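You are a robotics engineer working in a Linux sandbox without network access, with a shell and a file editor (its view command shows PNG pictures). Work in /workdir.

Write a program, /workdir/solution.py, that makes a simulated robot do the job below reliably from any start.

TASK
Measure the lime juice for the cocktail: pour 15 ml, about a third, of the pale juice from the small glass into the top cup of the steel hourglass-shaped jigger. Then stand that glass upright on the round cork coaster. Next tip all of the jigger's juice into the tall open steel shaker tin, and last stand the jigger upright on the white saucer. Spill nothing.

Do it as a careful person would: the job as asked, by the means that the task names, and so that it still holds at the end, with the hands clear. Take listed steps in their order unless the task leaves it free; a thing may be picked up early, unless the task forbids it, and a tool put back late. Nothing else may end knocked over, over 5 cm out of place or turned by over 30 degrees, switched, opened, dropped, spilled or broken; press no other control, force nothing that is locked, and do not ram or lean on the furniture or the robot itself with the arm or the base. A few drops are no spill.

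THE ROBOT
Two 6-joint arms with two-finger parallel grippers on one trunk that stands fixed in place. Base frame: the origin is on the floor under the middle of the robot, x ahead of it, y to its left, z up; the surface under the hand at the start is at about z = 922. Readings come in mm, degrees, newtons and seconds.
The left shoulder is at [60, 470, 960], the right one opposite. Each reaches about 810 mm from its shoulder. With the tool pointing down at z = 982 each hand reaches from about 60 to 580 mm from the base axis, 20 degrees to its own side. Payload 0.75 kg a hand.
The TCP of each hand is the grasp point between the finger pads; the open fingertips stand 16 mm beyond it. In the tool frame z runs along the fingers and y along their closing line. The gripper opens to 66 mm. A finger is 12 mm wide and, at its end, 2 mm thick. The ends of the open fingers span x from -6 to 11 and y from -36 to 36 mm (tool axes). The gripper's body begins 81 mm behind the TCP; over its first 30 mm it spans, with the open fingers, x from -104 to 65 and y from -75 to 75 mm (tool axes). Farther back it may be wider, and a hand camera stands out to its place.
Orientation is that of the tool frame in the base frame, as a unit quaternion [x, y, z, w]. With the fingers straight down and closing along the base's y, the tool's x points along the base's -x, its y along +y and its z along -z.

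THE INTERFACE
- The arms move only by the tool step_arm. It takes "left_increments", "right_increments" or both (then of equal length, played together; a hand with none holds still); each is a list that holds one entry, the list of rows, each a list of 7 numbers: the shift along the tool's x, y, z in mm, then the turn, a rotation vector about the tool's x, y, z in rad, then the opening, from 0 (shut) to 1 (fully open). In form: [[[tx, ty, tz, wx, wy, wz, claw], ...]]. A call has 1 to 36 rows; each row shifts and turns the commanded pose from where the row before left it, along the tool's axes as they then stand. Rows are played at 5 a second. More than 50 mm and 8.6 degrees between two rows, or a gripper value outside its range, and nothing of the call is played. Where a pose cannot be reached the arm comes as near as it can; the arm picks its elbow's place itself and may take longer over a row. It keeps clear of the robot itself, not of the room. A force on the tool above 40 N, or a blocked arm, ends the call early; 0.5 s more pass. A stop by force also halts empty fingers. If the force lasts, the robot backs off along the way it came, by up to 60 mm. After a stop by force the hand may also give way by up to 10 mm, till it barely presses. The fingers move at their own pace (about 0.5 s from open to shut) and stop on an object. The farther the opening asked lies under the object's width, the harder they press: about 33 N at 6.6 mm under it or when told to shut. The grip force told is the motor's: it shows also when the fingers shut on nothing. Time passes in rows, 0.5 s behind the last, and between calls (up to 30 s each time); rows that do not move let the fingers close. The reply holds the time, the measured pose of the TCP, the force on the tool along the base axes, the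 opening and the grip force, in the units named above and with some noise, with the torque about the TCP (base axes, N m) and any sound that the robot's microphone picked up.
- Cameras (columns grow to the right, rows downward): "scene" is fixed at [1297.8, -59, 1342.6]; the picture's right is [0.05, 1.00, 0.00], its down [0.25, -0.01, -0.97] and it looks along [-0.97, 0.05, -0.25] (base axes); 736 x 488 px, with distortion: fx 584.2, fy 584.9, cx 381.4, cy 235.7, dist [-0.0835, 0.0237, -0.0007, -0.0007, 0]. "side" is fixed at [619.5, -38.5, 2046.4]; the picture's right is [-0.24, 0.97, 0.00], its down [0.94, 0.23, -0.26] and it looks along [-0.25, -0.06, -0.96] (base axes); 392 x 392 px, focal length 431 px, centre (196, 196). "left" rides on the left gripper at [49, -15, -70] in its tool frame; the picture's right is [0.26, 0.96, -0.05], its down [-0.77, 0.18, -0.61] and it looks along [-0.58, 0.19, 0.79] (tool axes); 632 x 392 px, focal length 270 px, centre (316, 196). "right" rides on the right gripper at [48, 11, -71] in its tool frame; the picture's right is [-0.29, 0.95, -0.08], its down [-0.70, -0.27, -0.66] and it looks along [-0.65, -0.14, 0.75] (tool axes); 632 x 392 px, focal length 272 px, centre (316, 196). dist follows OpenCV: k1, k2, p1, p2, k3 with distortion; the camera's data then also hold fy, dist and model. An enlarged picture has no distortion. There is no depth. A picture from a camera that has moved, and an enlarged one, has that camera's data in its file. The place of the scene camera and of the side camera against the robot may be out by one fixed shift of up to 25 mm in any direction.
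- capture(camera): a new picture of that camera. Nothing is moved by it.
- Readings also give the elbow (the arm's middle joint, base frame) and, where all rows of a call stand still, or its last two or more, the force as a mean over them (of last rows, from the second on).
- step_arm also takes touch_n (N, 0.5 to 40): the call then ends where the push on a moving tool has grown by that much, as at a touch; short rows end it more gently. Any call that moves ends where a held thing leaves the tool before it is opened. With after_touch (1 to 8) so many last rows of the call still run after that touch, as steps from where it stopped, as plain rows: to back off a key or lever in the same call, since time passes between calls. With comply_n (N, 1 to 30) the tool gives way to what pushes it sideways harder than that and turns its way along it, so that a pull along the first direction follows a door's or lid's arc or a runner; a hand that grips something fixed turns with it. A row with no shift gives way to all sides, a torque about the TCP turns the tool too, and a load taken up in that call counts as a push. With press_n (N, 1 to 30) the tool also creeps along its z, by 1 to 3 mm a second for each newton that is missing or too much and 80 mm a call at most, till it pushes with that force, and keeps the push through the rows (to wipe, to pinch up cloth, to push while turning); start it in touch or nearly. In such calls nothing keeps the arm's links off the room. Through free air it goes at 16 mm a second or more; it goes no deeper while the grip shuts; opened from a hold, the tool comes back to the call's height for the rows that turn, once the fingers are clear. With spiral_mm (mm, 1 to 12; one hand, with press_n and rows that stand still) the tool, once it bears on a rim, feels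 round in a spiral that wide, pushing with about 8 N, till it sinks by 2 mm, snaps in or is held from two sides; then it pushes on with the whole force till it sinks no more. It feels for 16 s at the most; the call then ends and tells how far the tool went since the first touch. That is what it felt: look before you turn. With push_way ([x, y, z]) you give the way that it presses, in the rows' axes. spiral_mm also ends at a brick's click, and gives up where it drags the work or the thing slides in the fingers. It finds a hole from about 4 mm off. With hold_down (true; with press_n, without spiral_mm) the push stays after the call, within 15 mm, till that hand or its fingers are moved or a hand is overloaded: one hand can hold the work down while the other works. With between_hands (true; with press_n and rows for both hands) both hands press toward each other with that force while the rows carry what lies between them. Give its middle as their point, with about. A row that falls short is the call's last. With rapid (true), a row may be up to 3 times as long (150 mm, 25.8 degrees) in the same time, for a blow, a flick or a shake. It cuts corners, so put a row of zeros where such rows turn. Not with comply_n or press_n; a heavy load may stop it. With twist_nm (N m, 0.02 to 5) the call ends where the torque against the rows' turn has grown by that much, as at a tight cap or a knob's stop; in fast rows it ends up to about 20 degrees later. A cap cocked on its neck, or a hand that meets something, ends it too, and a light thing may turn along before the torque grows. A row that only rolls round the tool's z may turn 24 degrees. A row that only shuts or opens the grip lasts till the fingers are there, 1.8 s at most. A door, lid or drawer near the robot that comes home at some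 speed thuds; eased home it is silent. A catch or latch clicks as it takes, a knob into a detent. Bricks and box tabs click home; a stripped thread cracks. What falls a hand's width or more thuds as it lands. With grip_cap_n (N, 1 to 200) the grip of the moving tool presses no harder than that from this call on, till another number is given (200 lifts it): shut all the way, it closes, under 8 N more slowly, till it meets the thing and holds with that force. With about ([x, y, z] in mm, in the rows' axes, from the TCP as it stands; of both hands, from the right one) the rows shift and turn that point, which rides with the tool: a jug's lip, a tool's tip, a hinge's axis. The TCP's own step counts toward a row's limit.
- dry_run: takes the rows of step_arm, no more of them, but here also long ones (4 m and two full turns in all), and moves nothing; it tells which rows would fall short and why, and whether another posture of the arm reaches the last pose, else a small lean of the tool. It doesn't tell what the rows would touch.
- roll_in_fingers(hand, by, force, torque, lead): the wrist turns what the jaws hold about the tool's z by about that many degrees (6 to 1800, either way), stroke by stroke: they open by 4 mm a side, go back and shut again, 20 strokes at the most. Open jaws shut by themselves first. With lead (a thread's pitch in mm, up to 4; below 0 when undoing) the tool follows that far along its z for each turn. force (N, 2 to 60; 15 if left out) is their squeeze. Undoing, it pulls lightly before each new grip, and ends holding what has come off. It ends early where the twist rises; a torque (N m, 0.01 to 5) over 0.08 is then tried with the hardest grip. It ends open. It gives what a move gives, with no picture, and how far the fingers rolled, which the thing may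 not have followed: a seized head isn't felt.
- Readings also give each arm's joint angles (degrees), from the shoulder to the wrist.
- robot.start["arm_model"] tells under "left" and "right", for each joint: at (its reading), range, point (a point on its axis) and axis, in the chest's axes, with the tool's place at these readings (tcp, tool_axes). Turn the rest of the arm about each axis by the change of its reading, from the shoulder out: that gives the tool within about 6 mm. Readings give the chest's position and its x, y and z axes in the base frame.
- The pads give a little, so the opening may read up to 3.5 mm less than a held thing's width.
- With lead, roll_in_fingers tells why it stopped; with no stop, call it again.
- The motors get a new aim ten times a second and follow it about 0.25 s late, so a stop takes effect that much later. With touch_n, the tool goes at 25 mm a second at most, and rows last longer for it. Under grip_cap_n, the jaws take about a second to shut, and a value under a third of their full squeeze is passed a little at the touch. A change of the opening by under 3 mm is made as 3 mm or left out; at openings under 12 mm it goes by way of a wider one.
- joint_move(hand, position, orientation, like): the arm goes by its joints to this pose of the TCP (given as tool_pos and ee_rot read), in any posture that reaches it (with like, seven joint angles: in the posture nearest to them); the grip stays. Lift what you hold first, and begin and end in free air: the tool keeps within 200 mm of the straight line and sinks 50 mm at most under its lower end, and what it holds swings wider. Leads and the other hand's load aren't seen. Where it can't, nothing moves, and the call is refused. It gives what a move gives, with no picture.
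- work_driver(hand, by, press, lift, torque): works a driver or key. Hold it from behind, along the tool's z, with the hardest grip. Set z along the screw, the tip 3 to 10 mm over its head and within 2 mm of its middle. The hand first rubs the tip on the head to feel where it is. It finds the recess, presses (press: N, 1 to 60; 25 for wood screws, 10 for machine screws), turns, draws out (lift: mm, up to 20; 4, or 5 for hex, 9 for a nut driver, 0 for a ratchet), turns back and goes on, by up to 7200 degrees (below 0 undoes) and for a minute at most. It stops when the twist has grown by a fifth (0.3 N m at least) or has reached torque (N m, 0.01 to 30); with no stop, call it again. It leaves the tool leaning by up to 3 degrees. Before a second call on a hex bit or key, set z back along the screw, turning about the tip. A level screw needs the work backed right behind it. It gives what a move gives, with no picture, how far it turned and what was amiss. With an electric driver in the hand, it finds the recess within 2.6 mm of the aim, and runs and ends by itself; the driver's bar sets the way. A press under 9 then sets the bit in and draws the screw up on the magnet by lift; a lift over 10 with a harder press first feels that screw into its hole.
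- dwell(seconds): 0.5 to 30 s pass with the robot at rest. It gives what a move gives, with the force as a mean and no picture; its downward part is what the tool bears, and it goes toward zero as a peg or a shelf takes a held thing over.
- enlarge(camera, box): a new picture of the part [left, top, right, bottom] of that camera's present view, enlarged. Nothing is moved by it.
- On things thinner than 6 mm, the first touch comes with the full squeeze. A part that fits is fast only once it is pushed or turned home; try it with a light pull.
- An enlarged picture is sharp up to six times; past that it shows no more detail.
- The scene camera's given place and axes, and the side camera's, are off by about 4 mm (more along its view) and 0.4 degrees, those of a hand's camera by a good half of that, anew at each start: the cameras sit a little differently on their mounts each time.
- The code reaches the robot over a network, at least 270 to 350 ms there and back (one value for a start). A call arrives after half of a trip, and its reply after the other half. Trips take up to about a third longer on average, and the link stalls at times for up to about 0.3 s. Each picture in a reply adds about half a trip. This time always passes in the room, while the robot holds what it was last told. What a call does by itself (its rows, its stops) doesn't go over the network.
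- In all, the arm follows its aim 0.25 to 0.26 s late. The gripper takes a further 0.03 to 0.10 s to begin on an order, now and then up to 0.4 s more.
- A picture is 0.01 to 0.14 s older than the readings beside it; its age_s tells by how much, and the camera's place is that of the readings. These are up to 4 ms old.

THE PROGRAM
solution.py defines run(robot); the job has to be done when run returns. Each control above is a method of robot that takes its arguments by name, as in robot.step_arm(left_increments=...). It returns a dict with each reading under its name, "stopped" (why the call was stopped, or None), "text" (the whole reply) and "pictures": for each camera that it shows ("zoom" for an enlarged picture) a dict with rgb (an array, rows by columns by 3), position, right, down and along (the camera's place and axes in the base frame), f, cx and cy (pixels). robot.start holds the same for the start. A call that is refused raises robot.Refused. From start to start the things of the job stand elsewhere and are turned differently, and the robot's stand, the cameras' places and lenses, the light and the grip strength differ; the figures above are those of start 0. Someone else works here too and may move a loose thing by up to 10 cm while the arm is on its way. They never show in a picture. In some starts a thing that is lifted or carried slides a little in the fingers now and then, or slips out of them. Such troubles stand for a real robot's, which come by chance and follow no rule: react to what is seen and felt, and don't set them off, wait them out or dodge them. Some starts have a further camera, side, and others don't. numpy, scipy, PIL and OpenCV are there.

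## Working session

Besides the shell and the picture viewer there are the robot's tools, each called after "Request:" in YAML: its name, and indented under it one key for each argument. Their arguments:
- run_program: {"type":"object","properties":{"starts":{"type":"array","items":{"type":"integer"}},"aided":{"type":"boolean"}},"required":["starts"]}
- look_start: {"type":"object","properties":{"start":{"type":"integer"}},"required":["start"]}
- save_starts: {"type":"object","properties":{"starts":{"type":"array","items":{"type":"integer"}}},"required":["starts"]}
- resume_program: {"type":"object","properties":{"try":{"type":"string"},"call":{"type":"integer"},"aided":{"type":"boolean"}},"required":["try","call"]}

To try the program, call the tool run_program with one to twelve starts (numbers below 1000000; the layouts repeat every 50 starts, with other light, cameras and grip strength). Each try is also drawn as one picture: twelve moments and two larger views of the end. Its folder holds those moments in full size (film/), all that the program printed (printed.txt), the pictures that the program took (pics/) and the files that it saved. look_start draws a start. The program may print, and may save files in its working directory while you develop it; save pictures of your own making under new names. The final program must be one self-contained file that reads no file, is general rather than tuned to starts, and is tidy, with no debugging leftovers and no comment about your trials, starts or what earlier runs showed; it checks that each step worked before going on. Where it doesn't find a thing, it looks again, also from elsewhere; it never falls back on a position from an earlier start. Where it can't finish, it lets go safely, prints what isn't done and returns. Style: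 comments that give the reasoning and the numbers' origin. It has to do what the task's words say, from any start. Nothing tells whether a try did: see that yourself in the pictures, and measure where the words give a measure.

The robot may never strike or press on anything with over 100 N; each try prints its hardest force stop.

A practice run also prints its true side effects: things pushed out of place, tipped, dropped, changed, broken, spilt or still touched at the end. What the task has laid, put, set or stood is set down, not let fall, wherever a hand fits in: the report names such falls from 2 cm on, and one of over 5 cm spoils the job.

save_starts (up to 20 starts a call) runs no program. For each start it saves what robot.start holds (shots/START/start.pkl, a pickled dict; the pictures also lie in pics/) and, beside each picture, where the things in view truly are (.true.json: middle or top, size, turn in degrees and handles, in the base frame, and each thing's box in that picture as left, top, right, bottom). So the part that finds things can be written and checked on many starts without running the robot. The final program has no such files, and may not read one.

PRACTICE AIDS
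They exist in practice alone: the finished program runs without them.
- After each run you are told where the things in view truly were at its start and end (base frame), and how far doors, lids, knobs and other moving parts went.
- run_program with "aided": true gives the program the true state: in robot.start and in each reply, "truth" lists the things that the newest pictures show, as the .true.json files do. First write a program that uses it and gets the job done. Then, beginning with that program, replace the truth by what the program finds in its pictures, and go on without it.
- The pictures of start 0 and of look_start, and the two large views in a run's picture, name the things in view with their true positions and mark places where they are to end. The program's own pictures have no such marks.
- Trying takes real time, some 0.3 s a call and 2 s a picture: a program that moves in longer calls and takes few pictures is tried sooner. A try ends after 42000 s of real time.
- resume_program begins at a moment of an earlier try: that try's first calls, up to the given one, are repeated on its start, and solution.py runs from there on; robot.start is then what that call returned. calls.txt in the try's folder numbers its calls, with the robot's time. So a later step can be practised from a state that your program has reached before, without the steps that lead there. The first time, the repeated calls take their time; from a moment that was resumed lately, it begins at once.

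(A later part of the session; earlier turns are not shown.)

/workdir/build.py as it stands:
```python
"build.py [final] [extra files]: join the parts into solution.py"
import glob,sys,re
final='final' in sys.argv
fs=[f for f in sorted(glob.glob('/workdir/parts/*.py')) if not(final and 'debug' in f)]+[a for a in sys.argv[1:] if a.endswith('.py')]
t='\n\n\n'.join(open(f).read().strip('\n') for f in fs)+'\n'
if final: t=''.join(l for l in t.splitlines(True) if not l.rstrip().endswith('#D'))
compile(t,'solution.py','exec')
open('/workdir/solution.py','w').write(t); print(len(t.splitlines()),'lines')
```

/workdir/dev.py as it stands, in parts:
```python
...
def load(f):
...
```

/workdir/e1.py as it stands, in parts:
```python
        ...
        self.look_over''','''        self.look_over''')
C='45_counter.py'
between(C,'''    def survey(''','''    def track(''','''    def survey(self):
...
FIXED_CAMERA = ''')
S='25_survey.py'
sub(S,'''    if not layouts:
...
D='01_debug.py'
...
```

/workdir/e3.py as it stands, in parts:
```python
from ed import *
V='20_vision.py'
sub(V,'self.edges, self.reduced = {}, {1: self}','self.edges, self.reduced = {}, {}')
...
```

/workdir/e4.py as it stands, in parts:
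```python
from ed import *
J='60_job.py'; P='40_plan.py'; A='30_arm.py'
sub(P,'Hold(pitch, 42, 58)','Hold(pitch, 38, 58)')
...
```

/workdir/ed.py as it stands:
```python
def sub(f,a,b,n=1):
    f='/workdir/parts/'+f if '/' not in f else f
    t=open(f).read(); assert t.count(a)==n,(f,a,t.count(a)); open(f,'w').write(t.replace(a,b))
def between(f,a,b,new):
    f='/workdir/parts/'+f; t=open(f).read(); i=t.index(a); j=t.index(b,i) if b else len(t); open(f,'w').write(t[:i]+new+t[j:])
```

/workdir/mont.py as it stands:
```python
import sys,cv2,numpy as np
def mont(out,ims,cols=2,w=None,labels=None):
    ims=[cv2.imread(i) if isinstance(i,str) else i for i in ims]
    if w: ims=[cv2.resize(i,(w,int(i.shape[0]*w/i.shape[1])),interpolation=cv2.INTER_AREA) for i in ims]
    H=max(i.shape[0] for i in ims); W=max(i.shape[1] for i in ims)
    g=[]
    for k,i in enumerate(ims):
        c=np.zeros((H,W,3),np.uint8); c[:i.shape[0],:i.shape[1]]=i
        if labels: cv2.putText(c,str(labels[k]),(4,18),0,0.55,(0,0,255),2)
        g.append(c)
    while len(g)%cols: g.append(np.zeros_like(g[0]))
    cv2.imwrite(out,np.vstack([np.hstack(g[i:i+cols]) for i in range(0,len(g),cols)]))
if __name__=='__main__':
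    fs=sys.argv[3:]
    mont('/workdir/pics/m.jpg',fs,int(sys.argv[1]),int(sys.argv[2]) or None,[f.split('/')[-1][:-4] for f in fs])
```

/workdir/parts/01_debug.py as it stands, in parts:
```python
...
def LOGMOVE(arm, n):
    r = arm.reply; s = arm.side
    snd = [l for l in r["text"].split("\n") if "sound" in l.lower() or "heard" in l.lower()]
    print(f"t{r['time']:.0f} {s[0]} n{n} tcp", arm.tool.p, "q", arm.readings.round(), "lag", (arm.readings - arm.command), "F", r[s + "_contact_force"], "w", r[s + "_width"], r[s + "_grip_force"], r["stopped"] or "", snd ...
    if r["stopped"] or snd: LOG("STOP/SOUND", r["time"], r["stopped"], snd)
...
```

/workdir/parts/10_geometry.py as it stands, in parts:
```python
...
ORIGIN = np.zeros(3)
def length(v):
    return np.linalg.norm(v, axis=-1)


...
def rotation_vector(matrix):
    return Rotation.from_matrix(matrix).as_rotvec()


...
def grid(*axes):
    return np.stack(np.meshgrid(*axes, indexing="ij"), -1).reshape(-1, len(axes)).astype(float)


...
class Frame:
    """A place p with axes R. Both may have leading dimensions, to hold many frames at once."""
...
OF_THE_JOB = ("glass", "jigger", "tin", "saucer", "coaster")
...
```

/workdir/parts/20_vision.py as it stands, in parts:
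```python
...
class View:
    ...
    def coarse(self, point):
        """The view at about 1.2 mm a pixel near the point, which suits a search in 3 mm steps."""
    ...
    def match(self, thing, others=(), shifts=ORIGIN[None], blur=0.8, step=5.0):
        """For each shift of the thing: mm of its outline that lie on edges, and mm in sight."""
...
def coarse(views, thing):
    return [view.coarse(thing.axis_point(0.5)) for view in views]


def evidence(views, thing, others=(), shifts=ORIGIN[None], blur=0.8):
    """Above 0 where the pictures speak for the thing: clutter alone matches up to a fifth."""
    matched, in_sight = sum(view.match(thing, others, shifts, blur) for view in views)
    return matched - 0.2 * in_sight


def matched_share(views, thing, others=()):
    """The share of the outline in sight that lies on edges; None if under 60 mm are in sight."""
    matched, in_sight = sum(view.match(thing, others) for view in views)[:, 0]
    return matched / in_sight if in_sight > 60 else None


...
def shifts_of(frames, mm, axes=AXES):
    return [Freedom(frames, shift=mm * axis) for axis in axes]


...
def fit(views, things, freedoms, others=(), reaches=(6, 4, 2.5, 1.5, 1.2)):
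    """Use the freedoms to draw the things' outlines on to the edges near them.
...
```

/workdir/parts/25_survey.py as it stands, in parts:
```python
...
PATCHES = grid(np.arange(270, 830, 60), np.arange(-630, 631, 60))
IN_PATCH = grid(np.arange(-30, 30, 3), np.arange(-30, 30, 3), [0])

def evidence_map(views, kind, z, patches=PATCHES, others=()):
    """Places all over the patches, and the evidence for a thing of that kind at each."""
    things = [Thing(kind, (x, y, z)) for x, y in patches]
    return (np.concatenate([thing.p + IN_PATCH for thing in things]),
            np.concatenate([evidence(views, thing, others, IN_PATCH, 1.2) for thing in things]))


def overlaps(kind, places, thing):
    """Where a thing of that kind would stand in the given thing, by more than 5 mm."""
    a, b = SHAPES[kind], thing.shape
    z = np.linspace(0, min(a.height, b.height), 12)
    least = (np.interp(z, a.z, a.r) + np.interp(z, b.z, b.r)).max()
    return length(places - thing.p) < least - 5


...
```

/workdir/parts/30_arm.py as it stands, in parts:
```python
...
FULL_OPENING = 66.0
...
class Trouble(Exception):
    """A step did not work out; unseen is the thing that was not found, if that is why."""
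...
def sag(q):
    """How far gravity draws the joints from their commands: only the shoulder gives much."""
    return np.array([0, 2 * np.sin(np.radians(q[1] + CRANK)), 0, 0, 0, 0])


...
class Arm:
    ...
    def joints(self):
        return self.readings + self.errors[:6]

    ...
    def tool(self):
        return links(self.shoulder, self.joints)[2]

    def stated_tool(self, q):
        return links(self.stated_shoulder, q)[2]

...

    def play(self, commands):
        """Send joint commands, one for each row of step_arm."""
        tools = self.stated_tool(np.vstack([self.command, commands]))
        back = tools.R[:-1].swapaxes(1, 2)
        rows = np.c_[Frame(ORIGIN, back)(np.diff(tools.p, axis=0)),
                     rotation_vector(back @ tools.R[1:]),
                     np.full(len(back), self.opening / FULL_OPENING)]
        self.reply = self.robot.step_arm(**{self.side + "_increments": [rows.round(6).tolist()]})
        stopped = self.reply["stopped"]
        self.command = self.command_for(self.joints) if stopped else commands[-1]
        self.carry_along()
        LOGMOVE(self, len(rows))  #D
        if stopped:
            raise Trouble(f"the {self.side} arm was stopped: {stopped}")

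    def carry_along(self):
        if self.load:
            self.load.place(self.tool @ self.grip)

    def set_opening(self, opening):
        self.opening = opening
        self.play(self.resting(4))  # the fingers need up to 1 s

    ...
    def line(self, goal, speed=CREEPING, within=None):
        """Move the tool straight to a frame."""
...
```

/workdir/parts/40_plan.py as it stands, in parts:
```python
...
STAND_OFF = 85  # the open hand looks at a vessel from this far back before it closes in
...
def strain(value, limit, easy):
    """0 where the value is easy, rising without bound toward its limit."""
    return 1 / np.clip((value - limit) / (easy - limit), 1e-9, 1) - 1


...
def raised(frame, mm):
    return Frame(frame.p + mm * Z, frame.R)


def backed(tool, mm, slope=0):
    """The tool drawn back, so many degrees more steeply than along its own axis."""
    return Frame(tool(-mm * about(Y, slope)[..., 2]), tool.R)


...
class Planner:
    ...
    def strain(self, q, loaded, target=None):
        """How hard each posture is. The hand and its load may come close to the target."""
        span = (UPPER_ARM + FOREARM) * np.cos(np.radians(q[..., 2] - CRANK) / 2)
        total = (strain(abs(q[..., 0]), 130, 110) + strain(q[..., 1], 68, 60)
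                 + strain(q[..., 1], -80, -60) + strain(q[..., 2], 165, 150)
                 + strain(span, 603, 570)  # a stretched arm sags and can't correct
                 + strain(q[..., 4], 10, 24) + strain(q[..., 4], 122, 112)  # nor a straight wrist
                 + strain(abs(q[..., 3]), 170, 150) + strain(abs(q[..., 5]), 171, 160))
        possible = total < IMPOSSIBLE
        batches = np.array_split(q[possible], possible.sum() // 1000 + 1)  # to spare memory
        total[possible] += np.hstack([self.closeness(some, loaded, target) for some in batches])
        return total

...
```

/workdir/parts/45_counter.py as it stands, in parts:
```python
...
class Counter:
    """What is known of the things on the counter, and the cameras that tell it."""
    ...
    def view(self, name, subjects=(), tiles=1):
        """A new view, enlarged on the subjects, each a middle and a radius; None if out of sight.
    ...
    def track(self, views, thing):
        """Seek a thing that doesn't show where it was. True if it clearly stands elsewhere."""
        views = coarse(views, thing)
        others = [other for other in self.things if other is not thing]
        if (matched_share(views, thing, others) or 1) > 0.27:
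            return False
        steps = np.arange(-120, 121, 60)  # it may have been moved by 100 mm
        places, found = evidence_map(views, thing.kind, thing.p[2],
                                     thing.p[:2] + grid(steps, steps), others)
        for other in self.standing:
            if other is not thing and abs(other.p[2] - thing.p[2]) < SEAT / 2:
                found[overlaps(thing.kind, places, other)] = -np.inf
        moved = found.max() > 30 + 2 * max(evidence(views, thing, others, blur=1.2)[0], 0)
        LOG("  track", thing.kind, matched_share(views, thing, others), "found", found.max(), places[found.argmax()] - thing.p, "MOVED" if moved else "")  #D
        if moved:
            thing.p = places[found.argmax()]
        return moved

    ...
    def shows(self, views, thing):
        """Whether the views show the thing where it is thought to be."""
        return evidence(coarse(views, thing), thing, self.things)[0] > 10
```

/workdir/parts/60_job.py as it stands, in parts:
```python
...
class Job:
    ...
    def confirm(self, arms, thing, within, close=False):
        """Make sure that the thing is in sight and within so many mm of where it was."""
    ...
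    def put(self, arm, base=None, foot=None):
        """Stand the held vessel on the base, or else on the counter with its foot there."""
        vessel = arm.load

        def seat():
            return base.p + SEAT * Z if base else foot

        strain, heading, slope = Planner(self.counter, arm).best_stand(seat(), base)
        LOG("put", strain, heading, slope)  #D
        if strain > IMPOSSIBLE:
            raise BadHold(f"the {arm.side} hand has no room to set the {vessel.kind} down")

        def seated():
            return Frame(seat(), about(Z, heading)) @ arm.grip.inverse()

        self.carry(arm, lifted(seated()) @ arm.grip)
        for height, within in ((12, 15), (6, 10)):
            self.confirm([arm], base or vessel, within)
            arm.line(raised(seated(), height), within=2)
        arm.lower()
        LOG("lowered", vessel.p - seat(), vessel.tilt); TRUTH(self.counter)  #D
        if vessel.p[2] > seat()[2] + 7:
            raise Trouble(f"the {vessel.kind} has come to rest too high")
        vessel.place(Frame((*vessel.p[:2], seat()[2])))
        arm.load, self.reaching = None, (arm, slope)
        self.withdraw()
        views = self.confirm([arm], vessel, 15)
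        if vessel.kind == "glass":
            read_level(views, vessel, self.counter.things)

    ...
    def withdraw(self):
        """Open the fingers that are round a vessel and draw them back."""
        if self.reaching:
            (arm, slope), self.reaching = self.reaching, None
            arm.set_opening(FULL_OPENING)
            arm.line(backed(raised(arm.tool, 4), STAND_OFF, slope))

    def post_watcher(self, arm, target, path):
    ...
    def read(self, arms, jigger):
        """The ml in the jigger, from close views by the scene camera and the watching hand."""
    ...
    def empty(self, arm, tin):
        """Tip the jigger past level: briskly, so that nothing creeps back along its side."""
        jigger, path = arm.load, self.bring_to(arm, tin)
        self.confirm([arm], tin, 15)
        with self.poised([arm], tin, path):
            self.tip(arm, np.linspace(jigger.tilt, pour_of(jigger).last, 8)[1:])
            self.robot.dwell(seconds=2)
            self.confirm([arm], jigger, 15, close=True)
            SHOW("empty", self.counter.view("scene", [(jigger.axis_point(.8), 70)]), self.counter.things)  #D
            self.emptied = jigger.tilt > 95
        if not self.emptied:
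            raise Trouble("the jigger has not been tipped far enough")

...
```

```bash
cd /workdir && grep -n -B4 "not to be seen" runs/037_start58/log.txt | cut -c1-220 | head -40; grep -h "MOVED" runs/03[4-7]*/log.txt | cut -c1-160
```

```text
99-[62]   grip [-4.1 -0.9 39.2] [ -0. -35.] tilt 55.84 [0.2 0.2 0.3]
100-[62]   errors [ -0.   -0.4   0.1  -0.7  -0.4   0.1 -11.5 -10.5   7.5] last misfit [ 0.1  0.1 -0.  -0.1 -0.   0. ]
101-[62] look right jigger tool [-0.   0.4 -0.4] [-0.3 -0.   0.1] shares [0.2 0.2 0.1]
102-[62]    v032_look
103:[62] TROUBLE the jigger is not to be seen
--
232-[96]   track jigger 0.18 found -3.23 [ 3. -3.  0.] 
233-[96]   errors [-0.3 -0.6  0.6 -0.1  3.7  2.4 12.9 -9.2  2.3] last misfit [-0.8  0.3  0.6  0.1  0.2  0.2]
234-[96] look left jigger tool [ 1.9 -2.8 -2.5] [ 0.3 -0.1 -0. ] shares [0.2 0.3]
235-[96]    v073_look
236:[96] TROUBLE the jigger is not to be seen
--
251-[104]   track jigger 0.22 found -3.03 [0. 0. 0.] 
252-[105]   errors [-0.2  0.  -0.1 -0.1  3.8  2.4  9.9 -9.7  3.8] last misfit [-0.7  0.9  0.5  0.1 -0.2 -0.6]
253-[105] look left jigger tool [-0.  -2.2  1. ] [-0.   0.   0.3] shares [0.2 0.2]
254-[105]    v079_look
255:[105] TROUBLE the jigger is not to be seen
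[63]   track bottle cap 0.22 found 50.43 [-12.  -3.   0.] MOVED
[111]   track bottle cap 0.19 found 57.80 [15.  3.  0.] MOVED
[307]   track jigger 0.10 found 94.19 [-6. -3.  0.] MOVED
[321]   track jigger 0.04 found 106.93 [-12.  -6.   0.] MOVED
[75]   track mezcal bottle 0.22 found 46.04 [ 12. -96.   0.] MOVED
[76]   track mezcal bottle 0.16 found 46.80 [ 0. -3.  0.] MOVED
[82]   track mezcal bottle 0.15 found 32.75 [ 0. -6.  0.] MOVED
[83]   track mezcal bottle 0.15 found 31.48 [0. 0. 0.] MOVED
[86]   track jigger 0.20 found 34.75 [0. 3. 0.] MOVED
[116]   track mezcal bottle 0.25 found 123.34 [-6. 48.  0.] MOVED
[38]   track bottle cap 0.18 found 30.92 [-12.  -6.   0.] MOVED
[56]   track bottle cap 0.18 found 72.76 [12.  6.  0.] MOVED
[73]   track bottle cap 0.17 found 34.55 [-9. -3.  0.] MOVED
```

```bash
cd /workdir && cut -c1-200 runs/038_start67/moves.txt; sed -n 60,74p runs/037_start67/moves.txt | cut -c1-170; sed -n 92,106p runs/037_start58/moves.txt | cut -c1-170
```

```text
t330 r n3 tcp [ 592.9   15.  1012.5] q [ 50.  51.  38. -45.  45.  50.] lag [ 0.   0.  -0.1 -0.   0.1  0.1] F [-14.6, -18.4, -5.2] w 16.6 32.9  
t332 r n6 tcp [ 588.5    8.5 1074.9] q [ 50.  46.  38. -46.  45.  51.] lag [-0.   1.9  0.2 -0.4 -0.   0.5] F [14.8, 18.0, -0.3] w 16.6 33.4  
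t334 r n6 tcp [ 591.    11.8 1045.8] q [ 50.  48.  38. -45.  45.  50.] lag [ 0.  -0.7  0.1 -0.4  0.1  0.2] F [-14.0, -17.9, -2.3] w 16.6 32.6  
t337 r n11 tcp [ 509.3  -84.1 1371.9] q [ 51.  19.  39. -46.  45.  52.] lag [ 0.2  0.3  1.6 -1.4 -0.8  1.4] F [16.5, 22.0, 17.6] w 16.6 32.7  
t339 r n6 tcp [ 531.5  -49.9 1219.3] q [ 51.  26.  45. -37.  53.  58.] lag [ 0.2 -0.9 -0.7 -0.4 -0.2  0.1] F [3.3, 3.4, 6.0] w 16.6 33.1  
t341 r n6 tcp [ 509.5  -83.5 1369. ] q [ 51.  19.  40. -46.  45.  51.] lag [ 0.2  0.3  1.9 -1.  -0.6  1.1] F [11.4, 15.8, 9.4] w 16.6 32.9  
t347 r n26 tcp [ 226.3 -269.3 1279.9] q [ 51. -30.  82.  -1.  89.   1.] lag [ 0.7 -1.4  1.4 -0.8 -0.9  0.3] F [3.7, 6.5, 10.4] w 16.6 33.6  
t351 r n16 tcp [ 320.9 -476.  1280.4] q [ -4. -30.  82.   3.  90.  -2.] lag [-4.3 -1.2  1.1  3.6 -0.6 -2.4] F [1.6, 2.7, -0.9] w 16.6 32.9  
t354 r n9 tcp [ 323.5 -408.4 1188.5] q [  6. -23.  89.   9.  97.   7.] lag [-2.  -1.7  0.8  1.4 -0.9 -1.7] F [0.1, -1.6, 6.1] w 16.6 32.9  
t356 r n9 tcp [ 324.2 -475.4 1272.2] q [ -4. -30.  83.   4.  90.  -2.] lag [-4.2 -0.5  1.9  3.7 -0.4 -2.3] F [1.7, 1.8, -8.5] w 16.6 32.8  
t300 r n26 tcp [ 610.5 -206.6 1145.6] q [ 28.  17.  72. -12.  31. -62.] lag [-0.1  2.4  0.6  0.1  0.3 -0.1] F [5.6, 2.1, -4.6] w 16.9 33.2  
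t306 r n26 tcp [ 612.1 -207.2 1152.6] q [ 29.  17.  70. -17.  34.  -5.] lag [-0.1  0.7  0.3 -0.4  0.1 -0.1] F [-8.3, -6.4, -4.6] w 16.6 33.5  
t308 r n8 tcp [ 632.8 -233.5 1164. ] q [ 20.  19.  64.  12.  38. -17.] lag [ 0.1  0.4  0.6 -0.4  0.   0.3] F [-22.2, -6.8, -11.0] w 16.6 33.4  
t316 r n33 tcp [ 561.8    3.2 1042.3] q [ 52.  41.  53. -55.  41.  61.] lag [-0.   0.5  0.5  0.5 -0.2 -0.8] F [-17.5, -24.3, -4.2] w 16.6 33.4  
t321 r n9 tcp [ 583.7   10.7 1019.3] q [ 51.  51.  38. -45.  45.  50.] lag [ 0.2  0.8  0.2 -0.1  0.1 -0.1] F [-22.5, -28.4, -5.6] w 16.6 32.9  
t323 r n4 tcp [ 584.    10.6 1014.2] q [ 51.  51.  38. -45.  46.  50.] lag [ 0.2  1.2 -0.9  0.5  1.  -0.8] F [-11.1, -14.6, 0.4] w 16.6 32.5  
t324 r n4 tcp [ 585.    10.6 1014.2] q [ 50.  51.  38. -46.  45.  51.] lag [ 0.2  3.5 -0.7  0.2  0.4 -0.2] F [23.5, 31.4, 1.3] w 16.6 33.5  
t326 r n4 tcp [ 585.2    7.9 1012.4] q [ 50.  51.  37. -45.  46.  50.] lag [ 0.   3.9 -1.3  0.8  0.8 -0.8] F [-1.8, -3.5, -8.4] w 16.6 32.8  
t328 r n4 tcp [ 585.7    9.3 1014.8] q [ 50.  51.  37. -45.  45.  50.] lag [ 0.   2.4 -0.4  0.3  0.6 -0.4] F [-14.3, -17.8, -5.2] w 16.6 33.6 stopped in row 4 (right hand
t330 r n4 tcp [ 585.7    9.3 1014.8] q [ 50.  51.  37. -45.  45.  50.] lag [ 0.   2.4 -0.4  0.3  0.6 -0.4] F [-13.6, -17.6, -4.7] w 16.6 33.0  
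t332 r n9 tcp [ 571.5    4.1 1038.1] q [ 51.  47.  40. -45.  48.  49.] lag [-0.1  4.3 -0.7  0.2  0.6 -0.5] F [17.2, 21.4, -1.0] w 16.6 33.4  
t336 r n6 tcp [ 567.7    4.2 1033.5] q [ 50.  43.  49. -45.  40.  50.] lag [ 0.2  4.1 -0.5 -0.4  0.6  0.1] F [21.5, 28.8, 1.4] w 16.6 32.7  
t341 r n7 tcp [ 582.     9.8 1013.8] q [ 50.  49.  42. -43.  41.  47.] lag [ 0.2  1.5  0.   0.2  0.9 -0.6] F [-20.1, -24.0, -3.5] w 16.6 33.5  
t343 r n4 tcp [ 582.2    9.5 1016.2] q [ 49.  48.  43. -44.  40.  48.] lag [ 0.1  4.3 -0.6 -0.1  0.6 -0.2] F [24.7, 31.0, 0.7] w 16.6 32.9  
t347 r n5 tcp [ 583.5    9.1 1008.7] q [ 49.  48.  45. -45.  38.  50.] lag [ 0.   3.9  0.1 -0.1  0.  -0.2] F [18.6, 24.7, -1.2] w 16.6 32.9  
t483 l n8 tcp [ 324.   -30.9 1162.2] q [-47.  29.  43. -47.  84.  63.] lag [-0.   2.6  0.5  0.7  0.2 -0.4] F [-1.0, 0.8, -10.6] w 19.6 29.9  
t490 l n28 tcp [ 634.9   32.  1045.4] q [-37.  42.  47.   2.  32.  -5.] lag [ 0.   0.3  0.7  0.4  0.7 -0.1] F [-25.6, 19.5, -7.8] w 19.6 30.2  
t495 l n9 tcp [ 645.5   25.5 1022.2] q [-37.  48.  40.   2.  33.  -5.] lag [ 0.   0.3  0.6  0.4  0.9 -0.4] F [-27.1, 21.0, -7.4] w 19.6 29.6  
t496 l n4 tcp [ 644.8   26.  1013.1] q [-37.  48.  40.   2.  33.  -5.] lag [-0.   0.3  0.5  0.8  0.5 -0.5] F [-18.9, 16.3, -3.8] w 19.6 30.3  
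t498 l n4 tcp [ 644.5   23.7 1017.9] q [-37.  48.  40.   1.  33.  -4.] lag [-0.   0.4  0.5 -0.1  0.9  0.4] F [-20.9, 17.0, -4.0] w 19.6 29.9  
t499 l n4 tcp [ 645.1   22.7 1017.9] q [-37.  49.  40.   1.  32.  -4.] lag [-0.1  0.5  0.2 -0.1  0.5  0.5] F [3.5, -2.1, 3.1] w 19.6 30.1  
t501 l n4 tcp [ 643.7   26.  1020.6] q [-37.  48.  41.   2.  33.  -5.] lag [-0.2  1.8  0.4  0.2  0.5  0.2] F [-21.2, 17.0, -7.6] w 19.6 29.4 stopped in row 4 (left hand):
t503 l n4 tcp [ 643.7   26.1 1020.5] q [-37.  48.  41.   2.  33.  -5.] lag [-0.3  1.8  0.4  0.6  0.5 -0.2] F [-21.6, 15.6, -7.2] w 19.6 29.6  
t506 l n9 tcp [ 632.9   32.5 1049.9] q [-37.  44.  42.   2.  35.  -5.] lag [-0.2  4.1 -0.6  0.4  0.5 -0.2] F [18.2, -12.9, -1.2] w 19.6 29.4  
t509 l n5 tcp [ 632.9   34.8 1031.8] q [-37.  44.  45.   2.  32.  -5.] lag [-0.4  0.7  0.7  0.2 -0.   0.1] F [6.0, -6.5, 6.1] w 19.6 29.6  
t514 l n7 tcp [ 646.4   26.1 1011.1] q [-37.  49.  40.   2.  32.  -5.] lag [-0.4  1.1  0.4  0.1  0.5  0.1] F [-27.1, 20.7, -6.1] w 19.6 29.6  
t515 l n5 tcp [ 648.6   28.1 1021.3] q [-37.  48.  40.   3.  32.  -5.] lag [-0.3  4.  -0.4  0.8  0.6 -0.3] F [19.3, -14.9, -1.0] w 19.6 29.6  
t517 l n4 tcp [ 644.8   26.7 1020.4] q [-37.  48.  40.   2.  33.  -5.] lag [-0.2  2.4  0.2  0.4  0.4  0. ] F [-22.3, 17.7, -8.0] w 19.6 29.8 stopped in row 4 (left hand):
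t519 l n4 tcp [ 644.8   26.7 1020.5] q [-37.  48.  40.   2.  33.  -5.] lag [-0.2  2.4  0.2  0.4  0.4  0. ] F [-23.6, 17.8, -8.2] w 19.6 29.9  
t521 l n9 tcp [ 634.1   34.3 1051.5] q [-37.  43.  42.   3.  35.  -5.] lag [-0.2  4.3 -0.1  1.2 -0.  -0.6] F [29.8, -21.1, 3.1] w 19.6 30.2  
```

```bash
cd /workdir && python3 - <<'E'
from ed import *
between('30_arm.py','    def play(self, commands):','    def carry_along','''    def play(self, commands, retries=10):
        """Send joint commands, one for each row of step_arm."""
        tools = self.stated_tool(np.vstack([self.command, commands]))
        back = tools.R[:-1].swapaxes(1, 2)
        rows = np.c_[Frame(ORIGIN, back)(np.diff(tools.p, axis=0)),
                     rotation_vector(back @ tools.R[1:]),
                     np.full(len(back), self.opening / FULL_OPENING)]
        self.reply = self.robot.step_arm(**{self.side + "_increments": [rows.round(6).tolist()]})
        stopped, force = self.reply["stopped"], self.reply[self.side + "_contact_force"]
        self.command = self.readings - sag(self.joints) if stopped else commands[-1]
        self.carry_along()
        LOGMOVE(self, len(rows))  #D
        # A stretched arm reads its shoulder's friction as a level force of up to 40 N: no touch.
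        friction = self.joints[2] < 55 and abs(force[2]) < 15
        if stopped and "force" in stopped and friction and retries:
            self.play(commands[length(commands - self.command).argmin():], retries - 1)
        elif stopped:
            raise Trouble(f"the {self.side} arm was stopped: {stopped}")

''')
sub('40_plan.py','strain(span, 603, 570)','strain(span, 603, 555)')
sub('60_job.py','''        for height, within in ((12, 15), (6, 10)):
            self.confirm([arm], base or vessel, within)
            arm.line(raised(seated(), height), within=2)
''','''        for height, moved, within in ((12, 15, 4), (6, 10, 3)):
            self.confirm([arm], base or vessel, moved)
            arm.line(raised(seated(), height), within=within)
''')
sub('60_job.py','''            (arm, slope), self.reaching = self.reaching, None
            arm.set_opening(FULL_OPENING)
            arm.line(backed(raised(arm.tool, 4), STAND_OFF, slope))
''','''            arm, slope = self.reaching
            arm.set_opening(FULL_OPENING)
            arm.line(backed(raised(arm.tool, 4), STAND_OFF, slope))
            self.reaching = None
''')
sub('60_job.py','self.confirm([arm], jigger, 15, close=True)','self.confirm([arm], jigger, 60, close=True)')
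E
python3 build.py; cat dev.py; ls runs/037_start58 | head -20
```

```text
1840 lines
"development helpers"
import glob,pickle,json,os,sys,time
os.environ.setdefault('OMP_NUM_THREADS','1')
for _f in sorted(glob.glob('/workdir/parts/*.py')): exec(compile(open(_f).read(),_f,'exec'))
from mont import mont
cv2.setNumThreads(1)
np.set_printoptions(linewidth=220,suppress=True,precision=1)
NAMES={'glass':'lime juice glass','jigger':'jigger','tin':'shaker tin','saucer':'salt saucer','coaster':'coaster','liqueur bottle':'orange liqueur bottle','mezcal bottle':'mezcal bottle','martini glass':'martini glass','bottle cap':'bottle cap'}
def truth(s):
    f=f'/workdir/shots/{s%50}/pics/000_scene.true.json'
    if not os.path.exists(f): return []
    tr=json.load(open(f))['things']; z0=tr[0]['foot_top_z'][0]; out=[]
    for k,n in NAMES.items():
        for t in [t for t in tr if t['name']==n][:1+(k=='martini glass')]: out.append(Thing(k,[*t.get('centre',t.get('top'))[:2],z0]))
    return out
def undist(p):
    if 'dist' not in p: return p
    K=np.array([[p['f'],0,p['cx']],[0,p['fy'],p['cy']],[0,0,1]]); N=K.copy(); N[1,1]=p['f']
    return dict(p,rgb=cv2.undistort(p['rgb'],K,np.array(p['dist'],float),None,N))
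def draw(v,things,s=1):
    im=cv2.resize((v.rgb[...,::-1]*(.5+.5*v.shown[...,None])+[60,0,0]*(1-v.shown[...,None])).astype(np.uint8),None,fx=s,fy=s,interpolation=cv2.INTER_CUBIC)
    for th in things:
        for u in v.project(v.trace(th,things)[0]):
            if abs(u).max()<5000: cv2.circle(im,tuple((((u+.5)*s-.5)*16).round().astype(int)),12,(0,0,255),-1,cv2.LINE_AA,4)
    return im

def load(f):
    d=pickle.load(open(f,'rb')); d['rgb']=cv2.imdecode(d['png'],1)
    v=View(d,Frame(d['p'],d['R'])); v.shown=cv2.imdecode(d['shown'],0)
    T=[]
    for k,p,R,s in d['things']:
        t=Thing(k,p,R); t.size=s; T.append(t)
    v.things=T; v.d=d; v.D={t.kind:t for t in T}
    return v
calls.txt
ck_glass.pkl
ck_glass2.pkl
ck_jigger.pkl
film
film.png
log.txt
moves.txt
pics
printed.txt
rss.txt
solution.py
v001_survey.jpg
v001_survey.pkl
v002_survey.jpg
v002_survey.pkl
v003_survey.jpg
v003_survey.pkl
v004_survey.jpg
v004_survey.pkl
```

```bash
cd /workdir && cat > t36.py <<'E'
"displace the believed place of the subject in recorded looks; does track find it, what does shows say"
from dev import *
import re
LOG=lambda *a:None
import dev; dev.LOG=LOG
from multiprocessing import Pool
def groups(run):
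    out=[];subj=None
    L=open(run+'/log.txt').read().split('\n'); n=0
    for i,l in enumerate(L):
        m=re.search(r'look (left|right) (\w+) tool.*shares \[(.*)\]',l)
        if m: subj=m.group(2); n=len(m.group(3).split())
        m=re.search(r'v(\d+)_look',l)
        if m and subj:
            k=int(m.group(1)); out.append((subj,[f'{run}/v{j:03d}_look.pkl' for j in range(k,k+n)])); subj=None
    return out
def work(g):
    subj,fs=g; views=[load(f) for f in fs]; T=views[0].things; th=views[0].D[subj]
    z=np.median([t.p[2] for t in T])
    if th.p[2]>z+7 or th.tilt>0.01: return None
    c=Counter.__new__(Counter); c.things=T; held=[t for t in T if t.p[2]>z+7 or t.tilt>.01]
    class A: pass
    c.arms={}
    for i,h in enumerate(held): a=A(); a.load=h; c.arms[i]=a
    def stats():
        vs=coarse(views,th); m=np.array([v.match(th,T)[:,0] for v in vs]); return m
    true=th.p.copy(); res=[(0,0,stats())]; rng=np.random.default_rng(len(fs[0])+int(fs[0][-12:-9]))
    for k in range(3):
        while True:
            a=rng.uniform(0,6.3); d=rng.uniform(15,100); p=true+d*np.array([np.cos(a),np.sin(a),0])
            if not any(overlaps(th.kind,p,o) for o in c.standing if o is not th and abs(o.p[2]-p[2])<3): break
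        th.p=p.copy(); fit(views,[th],shifts_of([th],2,(X,Y)),T); null=stats(); e0=length(th.p-true)
        th.p=p.copy(); c.track(views,th) and c.track(views,th); fit(views,[th],shifts_of([th],2,(X,Y)),T)
        res.append((e0,length(th.p-true),null,stats()))
    return subj,fs[0],res
if __name__=='__main__':
    G=[g for r in sys.argv[1:] for d in sorted(glob.glob(f'runs/{r}*')) for g in groups(d)[::2]]
    with Pool(4) as P: R=[r for r in P.map(work,G,1) if r]
    pickle.dump(R,open('/tmp/t36.pkl','wb')); print(len(R))
E
time python3 t36.py 036 037
```

```text
126
real	0m57.943s
user	1m48.743s
sys	0m0.554s
```

```bash
cd /workdir && cat > t37.py <<'E'
import pickle,numpy as np
np.set_printoptions(linewidth=200,suppress=True,precision=2)
R=pickle.load(open('/tmp/t36.pkl','rb'))
def sh(m): return m[:,0].sum()/max(m[:,1].sum(),1)
def ev(m): return (m[:,0]-.2*m[:,1])
T=[r[2][0][2] for r in R]; N=[x[2] for r in R for x in r[2][1:] if x[0]>8]
for name,f in (('share',sh),('sum ev',lambda m:ev(m).sum()),('max ev',lambda m:ev(m).max())):
    print(name,'true',np.sort([f(m) for m in T])[:10],'null',np.sort([f(m) for m in N])[-12:],len(N))
for s,f,res in R:
    for x in res[1:]:
        if x[1]>3: print(s,f[5:-9],round(x[0]),round(x[1]),'share',round(sh(x[3]),2),ev(x[3]).round(),'true',round(sh(res[0][2]),2),ev(res[0][2]).round())
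E
python3 t37.py
```

```text
share true [0.2  0.21 0.22 0.23 0.24 0.24 0.25 0.25 0.26 0.26] null [0.14 0.14 0.14 0.16 0.18 0.19 0.2  0.2  0.2  0.23 0.27 0.34] 359
sum ev true [ 0.33  5.09 18.61 21.17 25.14 37.87 41.38 43.35 44.18 48.19] null [-25.61 -25.14 -24.92  -9.02  -7.46  -2.    -0.53   0.04   1.4   25.56  54.75  95.52] 359
max ev true [ 6.52 11.24 12.13 14.78 17.59 20.8  21.56 21.99 22.79 24.18] null [12.5  13.45 14.09 14.75 18.02 21.35 22.75 25.87 39.15 68.28 94.95 99.46] 359
jigger 036_start60/v020 96 96 share -0.02 [-64. -89.   0. -63.] true 0.28 [-22.  63.  15.  35.]
jigger 036_start60/v020 64 64 share 0.07 [ 23. -63. -31. -87.] true 0.28 [-22.  63.  15.  35.]
jigger 036_start60/v058 75 75 share 0.07 [-25. -74.   1. -54.] true 0.26 [-15.  45.   7.  17.]
jigger 036_start60/v058 25 25 share 0.02 [-39. -56.   1. -77.] true 0.26 [-15.  45.   7.  17.]
jigger 036_start60/v058 44 44 share 0.07 [-52. -24. -19. -46.] true 0.26 [-15.  45.   7.  17.]
jigger 037_start58/v005 55 55 share 0.01 [-92. -79.] true 0.29 [34. 48.]
jigger 037_start58/v020 94 94 share -0.02 [-134.  -57.  -80.] true 0.24 [22. 18.  1.]
jigger 037_start58/v020 71 71 share -0.0 [-101.   -8.  -48.] true 0.24 [22. 18.  1.]
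jigger 037_start58/v020 63 63 share 0.01 [-83. -11. -88.] true 0.24 [22. 18.  1.]
jigger 037_start58/v029 86 86 share 0.0 [-99. -84. -65.] true 0.22 [ 16.  22. -19.]
jigger 037_start58/v029 47 47 share -0.0 [-87. -24. -95.] true 0.22 [ 16.  22. -19.]
jigger 037_start58/v029 26 26 share 0.0 [-91. -39. -84.] true 0.22 [ 16.  22. -19.]
jigger 037_start58/v039 60 60 share 0.05 [-75. -11. -68.] true 0.26 [23. 14. 21.]
jigger 037_start58/v039 78 78 share -0.01 [-87. -51. -92.] true 0.26 [23. 14. 21.]
jigger 037_start58/v039 84 84 share 0.0 [-109.    0.  -66.] true 0.26 [23. 14. 21.]
jigger 037_start58/v045 30 30 share 0.03 [-63. -37. -84.] true 0.25 [17.  1. 32.]
jigger 037_start58/v045 73 73 share -0.01 [ -79.  -89. -120.] true 0.25 [17.  1. 32.]
jigger 037_start58/v045 94 94 share -0.04 [ -96. -108. -124.] true 0.25 [17.  1. 32.]
jigger 037_start58/v060 73 73 share -0.05 [-139.    0.  -67.] true 0.23 [ 9.  4. 12.]
jigger 037_start58/v060 48 48 share -0.05 [-112.   -4. -122.] true 0.23 [ 9.  4. 12.]
jigger 037_start58/v060 17 17 share 0.04 [-57. -18. -85.] true 0.23 [ 9.  4. 12.]
jigger 037_start58/v073 33 33 share 0.0 [-99. -26.] true 0.21 [-10.  15.]
jigger 037_start58/v073 89 89 share 0.0 [-93. -47.] true 0.21 [-10.  15.]
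jigger 037_start58/v073 26 26 share 0.04 [-67. -43.] true 0.21 [-10.  15.]
jigger 037_start58/v079 89 89 share -0.06 [-82. -27.] true 0.2 [-6.  7.]
jigger 037_start58/v079 43 43 share 0.05 [-50. -40.] true 0.2 [-6.  7.]
jigger 037_start58/v079 33 33 share -0.02 [-82. -31.] true 0.2 [-6.  7.]
saucer 037_start58/v118 59 59 share 0.02 [-69. -13.] true 0.24 [11. 10.]
saucer 037_start58/v118 73 73 share 0.02 [-56. -33.] true 0.24 [11. 10.]
saucer 037_start58/v118 95 95 share -0.07 [-97.   0.] true 0.24 [11. 10.]
coaster 037_start67/v043 97 97 share 0.12 [-11. -14.] true 0.34 [ 5. 33.]
coaster 037_start67/v043 17 17 share 0.0 [-30. -24.] true 0.34 [ 5. 33.]
jigger 037_start69/v005 53 53 share 0.05 [-34. -75.] true 0.3 [21. 46.]
jigger 037_start69/v005 97 97 share -0.0 [-89. -27.] true 0.3 [21. 46.]
jigger 037_start69/v014 39 39 share -0.02 [-110.  -33.  -91.] true 0.33 [31. 38. 42.]
jigger 037_start69/v029 27 27 share 0.06 [-66. -53. -39.] true 0.29 [23. 24. 36.]
jigger 037_start69/v035 57 57 share -0.0 [-92. -28. -98.] true 0.25 [ 7. 21. 20.]
jigger 037_start69/v035 35 35 share -0.01 [-51. -10. -95.] true 0.25 [ 7. 21. 20.]
jigger 037_start69/v035 67 67 share 0.04 [-67. -59. -24.] true 0.25 [ 7. 21. 20.]
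jigger 037_start69/v044 61 61 share 0.03 [-78. -62.  -0.] true 0.26 [15. 11. 18.]
jigger 037_start69/v044 78 78 share 0.01 [-91. -83. -13.] true 0.26 [15. 11. 18.]
jigger 037_start69/v053 37 37 share 0.0 [-35. -44. -92.] true 0.27 [16. 16. 24.]
jigger 037_start69/v059 77 77 share 0.04 [ -5.  -4. -70.] true 0.27 [12. 30. 16.]
jigger 037_start69/v059 89 89 share -0.01 [-20. -10. -85.] true 0.27 [12. 30. 16.]
coaster 037_start69/v067 98 98 share 0.04 [-9.  0.] true 0.51 [63. 45.]
jigger 037_start69/v072 61 61 share 0.03 [-68. -39.] true 0.28 [14. 30.]
jigger 037_start69/v072 40 40 share 0.08 [-23. -52.] true 0.28 [14. 30.]
jigger 037_start69/v072 62 13 share 0.25 [-11.  39.] true 0.28 [14. 30.]
glass 037_start70/v048 90 90 share -0.01 [-119.  -40.] true 0.29 [69. 32.]
glass 037_start70/v048 88 88 share -0.01 [-120.  -35.] true 0.29 [69. 32.]
glass 037_start70/v048 67 67 share -0.01 [-137.  -44.] true 0.29 [69. 32.]
```

```bash
cd /workdir && python3 - <<'E'
from ed import *
sub('20_vision.py','''def evidence(views, thing, others=(), shifts=ORIGIN[None], blur=0.8):
    """Above 0 where the pictures speak for the thing: clutter alone matches up to a fifth."""
    matched, in_sight = sum(view.match(thing, others, shifts, blur) for view in views)
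    return matched - 0.2 * in_sight
''','''def evidence(views, thing, others=(), shifts=ORIGIN[None], blur=0.8, clutter=0.2):
    """Above 0 where the pictures speak for the thing: clutter alone matches up to a fifth."""
    matched, in_sight = sum(view.match(thing, others, shifts, blur) for view in views)
    return matched - clutter * in_sight
''')
sub('25_survey.py','''def evidence_map(views, kind, z, patches=PATCHES, others=()):''','''def evidence_map(views, kind, z, patches=PATCHES, others=(), clutter=0.2):''')
sub('25_survey.py','''    return (np.concatenate([thing.p + IN_PATCH for thing in things]),
            np.concatenate([evidence(views, thing, others, IN_PATCH, 1.2) for thing in things]))
''','''    found = [evidence(views, thing, others, IN_PATCH, 1.2, clutter) for thing in things]
    return np.concatenate([thing.p + IN_PATCH for thing in things]), np.concatenate(found)
''')
sub('45_counter.py','thing.p[:2] + grid(steps, steps), others)','thing.p[:2] + grid(steps, steps), others, CL[0])')
sub('45_counter.py','moved = found.max() > 30 + 2 * max(evidence(views, thing, others, blur=1.2)[0], 0)','moved = found.max() > CL[1] + CL[2] * max(evidence(views, thing, others, blur=1.2, clutter=CL[0])[0], 0)')
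sub('./t36.py','from multiprocessing','dev.CL=eval(os.environ["CL"])\nfrom multiprocessing')
E
CL="(.1,30,2)" python3 t36.py 036 037;  python3 t37.py | tail -n +4; CL="(.06,40,2)" python3 t36.py 036 037;  python3 t37.py | tail -n +4
```

```text
126
saucer 037_start58/v118 59 59 share 0.02 [-69. -13.] true 0.24 [11. 10.]
saucer 037_start58/v118 95 113 share 0.24 [ 39. -19.] true 0.24 [11. 10.]
coaster 037_start69/v067 98 98 share 0.04 [-9.  0.] true 0.51 [63. 45.]
jigger 037_start69/v072 61 34 share 0.3 [11. 33.] true 0.28 [14. 30.]
126
jigger 037_start58/v085 19 17 share 0.28 [-38.  94.] true 0.27 [ 1. 52.]
saucer 037_start58/v118 95 113 share 0.24 [ 39. -19.] true 0.24 [11. 10.]
coaster 037_start67/v043 97 97 share 0.12 [-11. -14.] true 0.34 [ 5. 33.]
coaster 037_start69/v067 98 98 share 0.04 [-9.  0.] true 0.51 [63. 45.]
jigger 037_start69/v072 61 34 share 0.3 [11. 33.] true 0.28 [14. 30.]
```

```bash
cd /workdir && cat > t38.py <<'E'
"false moves of track on recorded looks"
from t36 import *
def work2(g):
    subj,fs=g; views=[load(f) for f in fs]; T=views[0].things
    z=np.median([t.p[2] for t in T])
    c=Counter.__new__(Counter); c.things=T; held=[t for t in T if t.p[2]>z+7 or t.tilt>.01]
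    class A: pass
    c.arms={}
    for i,h in enumerate(held): a=A(); a.load=h; c.arms[i]=a
    out=[]
    close=views[0].f>1500
    for th in c.standing:
        p=th.p.copy(); s=matched_share(coarse(views,th),th,T)
        if c.track(views,th): out.append((fs[0][5:-9],subj,round(views[0].f),th.kind,(th.p-p).round(),round(s,2),round(matched_share(coarse(views,th),th,T) or -1,2)))
        th.p=p
    return out
if __name__=='__main__':
    G=[g for r in sys.argv[1:] for d in sorted(glob.glob(f'runs/{r}*')) for g in groups(d)]
    with Pool(4) as P:
        for r in P.map(work2,G,1):
            for x in r: print(*x)
    print(len(G))
E
CL="(.1,30,2)" python3 t38.py 036 037
```

```text
036_start60/v024 jigger 1466 shaker lid [81.  0.  0.] 0.03 0.23
036_start60/v039 jigger 1466 shaker lid [129.  87.   0.] 0.07 0.28
036_start60/v043 jigger 1466 shaker lid [138. 102.   0.] 0.05 0.25
036_start60/v058 jigger 1466 shaker lid [66. 48.  0.] 0.03 0.2
036_start60/v073 jigger 1466 shaker lid [60. 42.  0.] 0.03 0.22
037_start58/v060 jigger 657 mezcal bottle [ 0. -3.  0.] 0.16 0.16
037_start62/v017 jigger 1579 liqueur bottle [ -3. -51.   0.] 0.11 0.33
037_start62/v020 jigger 1579 liqueur bottle [ -3. -42.   0.] 0.13 0.33
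037_start62/v041 coaster 735 bottle cap [144.  66.   0.] 0.17 0.21
037_start67/v008 glass 654 bottle cap [-141.   18.    0.] 0.03 0.31
037_start67/v010 glass 654 bottle cap [-141.   18.    0.] 0.04 0.3
037_start67/v012 glass 654 bottle cap [-141.   18.    0.] 0.04 0.29
037_start67/v041 coaster 654 bottle cap [-144.   18.    0.] 0.04 0.34
037_start67/v043 coaster 655 bottle cap [ 24. -96.   0.] 0.05 0.23
037_start67/v054 tin 654 bottle cap [-147.   18.    0.] 0.05 0.31
037_start67/v063 saucer 654 bottle cap [-147.   18.    0.] 0.06 0.28
037_start67/v067 saucer 654 bottle cap [-150.   15.    0.] 0.06 0.32
037_start67/v069 saucer 654 bottle cap [-150.   15.    0.] 0.06 0.29
037_start67/v071 jigger 654 bottle cap [-150.   15.    0.] 0.06 0.27
037_start69/v017 jigger 1640 bottle cap [120.  87.   0.] 0.09 0.35
037_start69/v020 jigger 1641 martini glass [ 99. -42.   0.] 0.09 0.24
037_start69/v020 jigger 1641 bottle cap [120.  87.   0.] 0.06 0.35
037_start69/v029 jigger 1650 bottle cap [  0. 126.   0.] 0.07 0.32
037_start69/v032 jigger 1641 martini glass [ 60. -33.   0.] 0.1 0.34
037_start69/v032 jigger 1641 bottle cap [  3. 114.   0.] 0.08 0.35
037_start69/v041 jigger 1640 bottle cap [120.  87.   0.] 0.05 0.35
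037_start69/v044 jigger 1641 martini glass [ 63. -33.   0.] 0.23 0.29
037_start69/v044 jigger 1641 bottle cap [120.  87.   0.] 0.09 0.35
037_start69/v053 jigger 1641 martini glass [60. -9.  0.] 0.24 0.39
037_start69/v053 jigger 1641 bottle cap [120.  87.   0.] 0.07 0.35
037_start69/v056 jigger 1641 martini glass [ 63. -36.   0.] 0.26 0.29
037_start69/v056 jigger 1641 bottle cap [120.  87.   0.] 0.1 0.35
037_start69/v065 coaster 840 bottle cap [120.  87.   0.] 0.08 0.24
037_start69/v080 tin 1520 bottle cap [6. 0. 0.] 0.1 0.39
037_start69/v082 tin 1520 bottle cap [84. 81.  0.] 0.05 0.27
037_start70/v023 jigger 1658 shaker lid [39. 18.  0.] 0.1 0.17
302
```

```bash
cd /workdir && python3 - <<'E'
from ed import *
sub('45_counter.py','''        steps = np.arange(-120, 121, 60)  # it may have been moved by 100 mm
''','''        steps = np.arange(-120, 121, 60)  # it may have been moved by 100 mm
        clutter = 0.1 if thing.kind in OF_THE_JOB else 0.2  # those must be found even if faint
''')
sub('45_counter.py','others, CL[0])','others, clutter)')
sub('45_counter.py','moved = found.max() > CL[1] + CL[2] * max(evidence(views, thing, others, blur=1.2, clutter=CL[0])[0], 0)','moved = found.max() > 30 + 2 * max(evidence(views, thing, others, clutter=0.1)[0], 0)')
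sub('45_counter.py','''        """Whether the views show the thing where it is thought to be."""
        return evidence(coarse(views, thing), thing, self.things)[0] > 10''','''        """Whether the thing is where it is thought: it matches by 0.2 or more, else about 0.05."""
        return (matched_share(coarse(views, thing), thing, self.things) or 0) > 0.16''')
E
CL="0" python3 t36.py 036 037;  python3 t37.py | tail -n +4; python3 build.py; free -m
```

```text
126
saucer 037_start58/v118 59 59 share 0.02 [-69. -13.] true 0.24 [11. 10.]
saucer 037_start58/v118 95 113 share 0.24 [ 39. -19.] true 0.24 [11. 10.]
coaster 037_start69/v067 98 98 share 0.04 [-9.  0.] true 0.51 [63. 45.]
jigger 037_start69/v072 61 34 share 0.3 [11. 33.] true 0.28 [14. 30.]
1841 lines
               total        used        free      shared  buff/cache   available
Mem:            3984         320        3243          13         654        3664
Swap:              0           0           0
```

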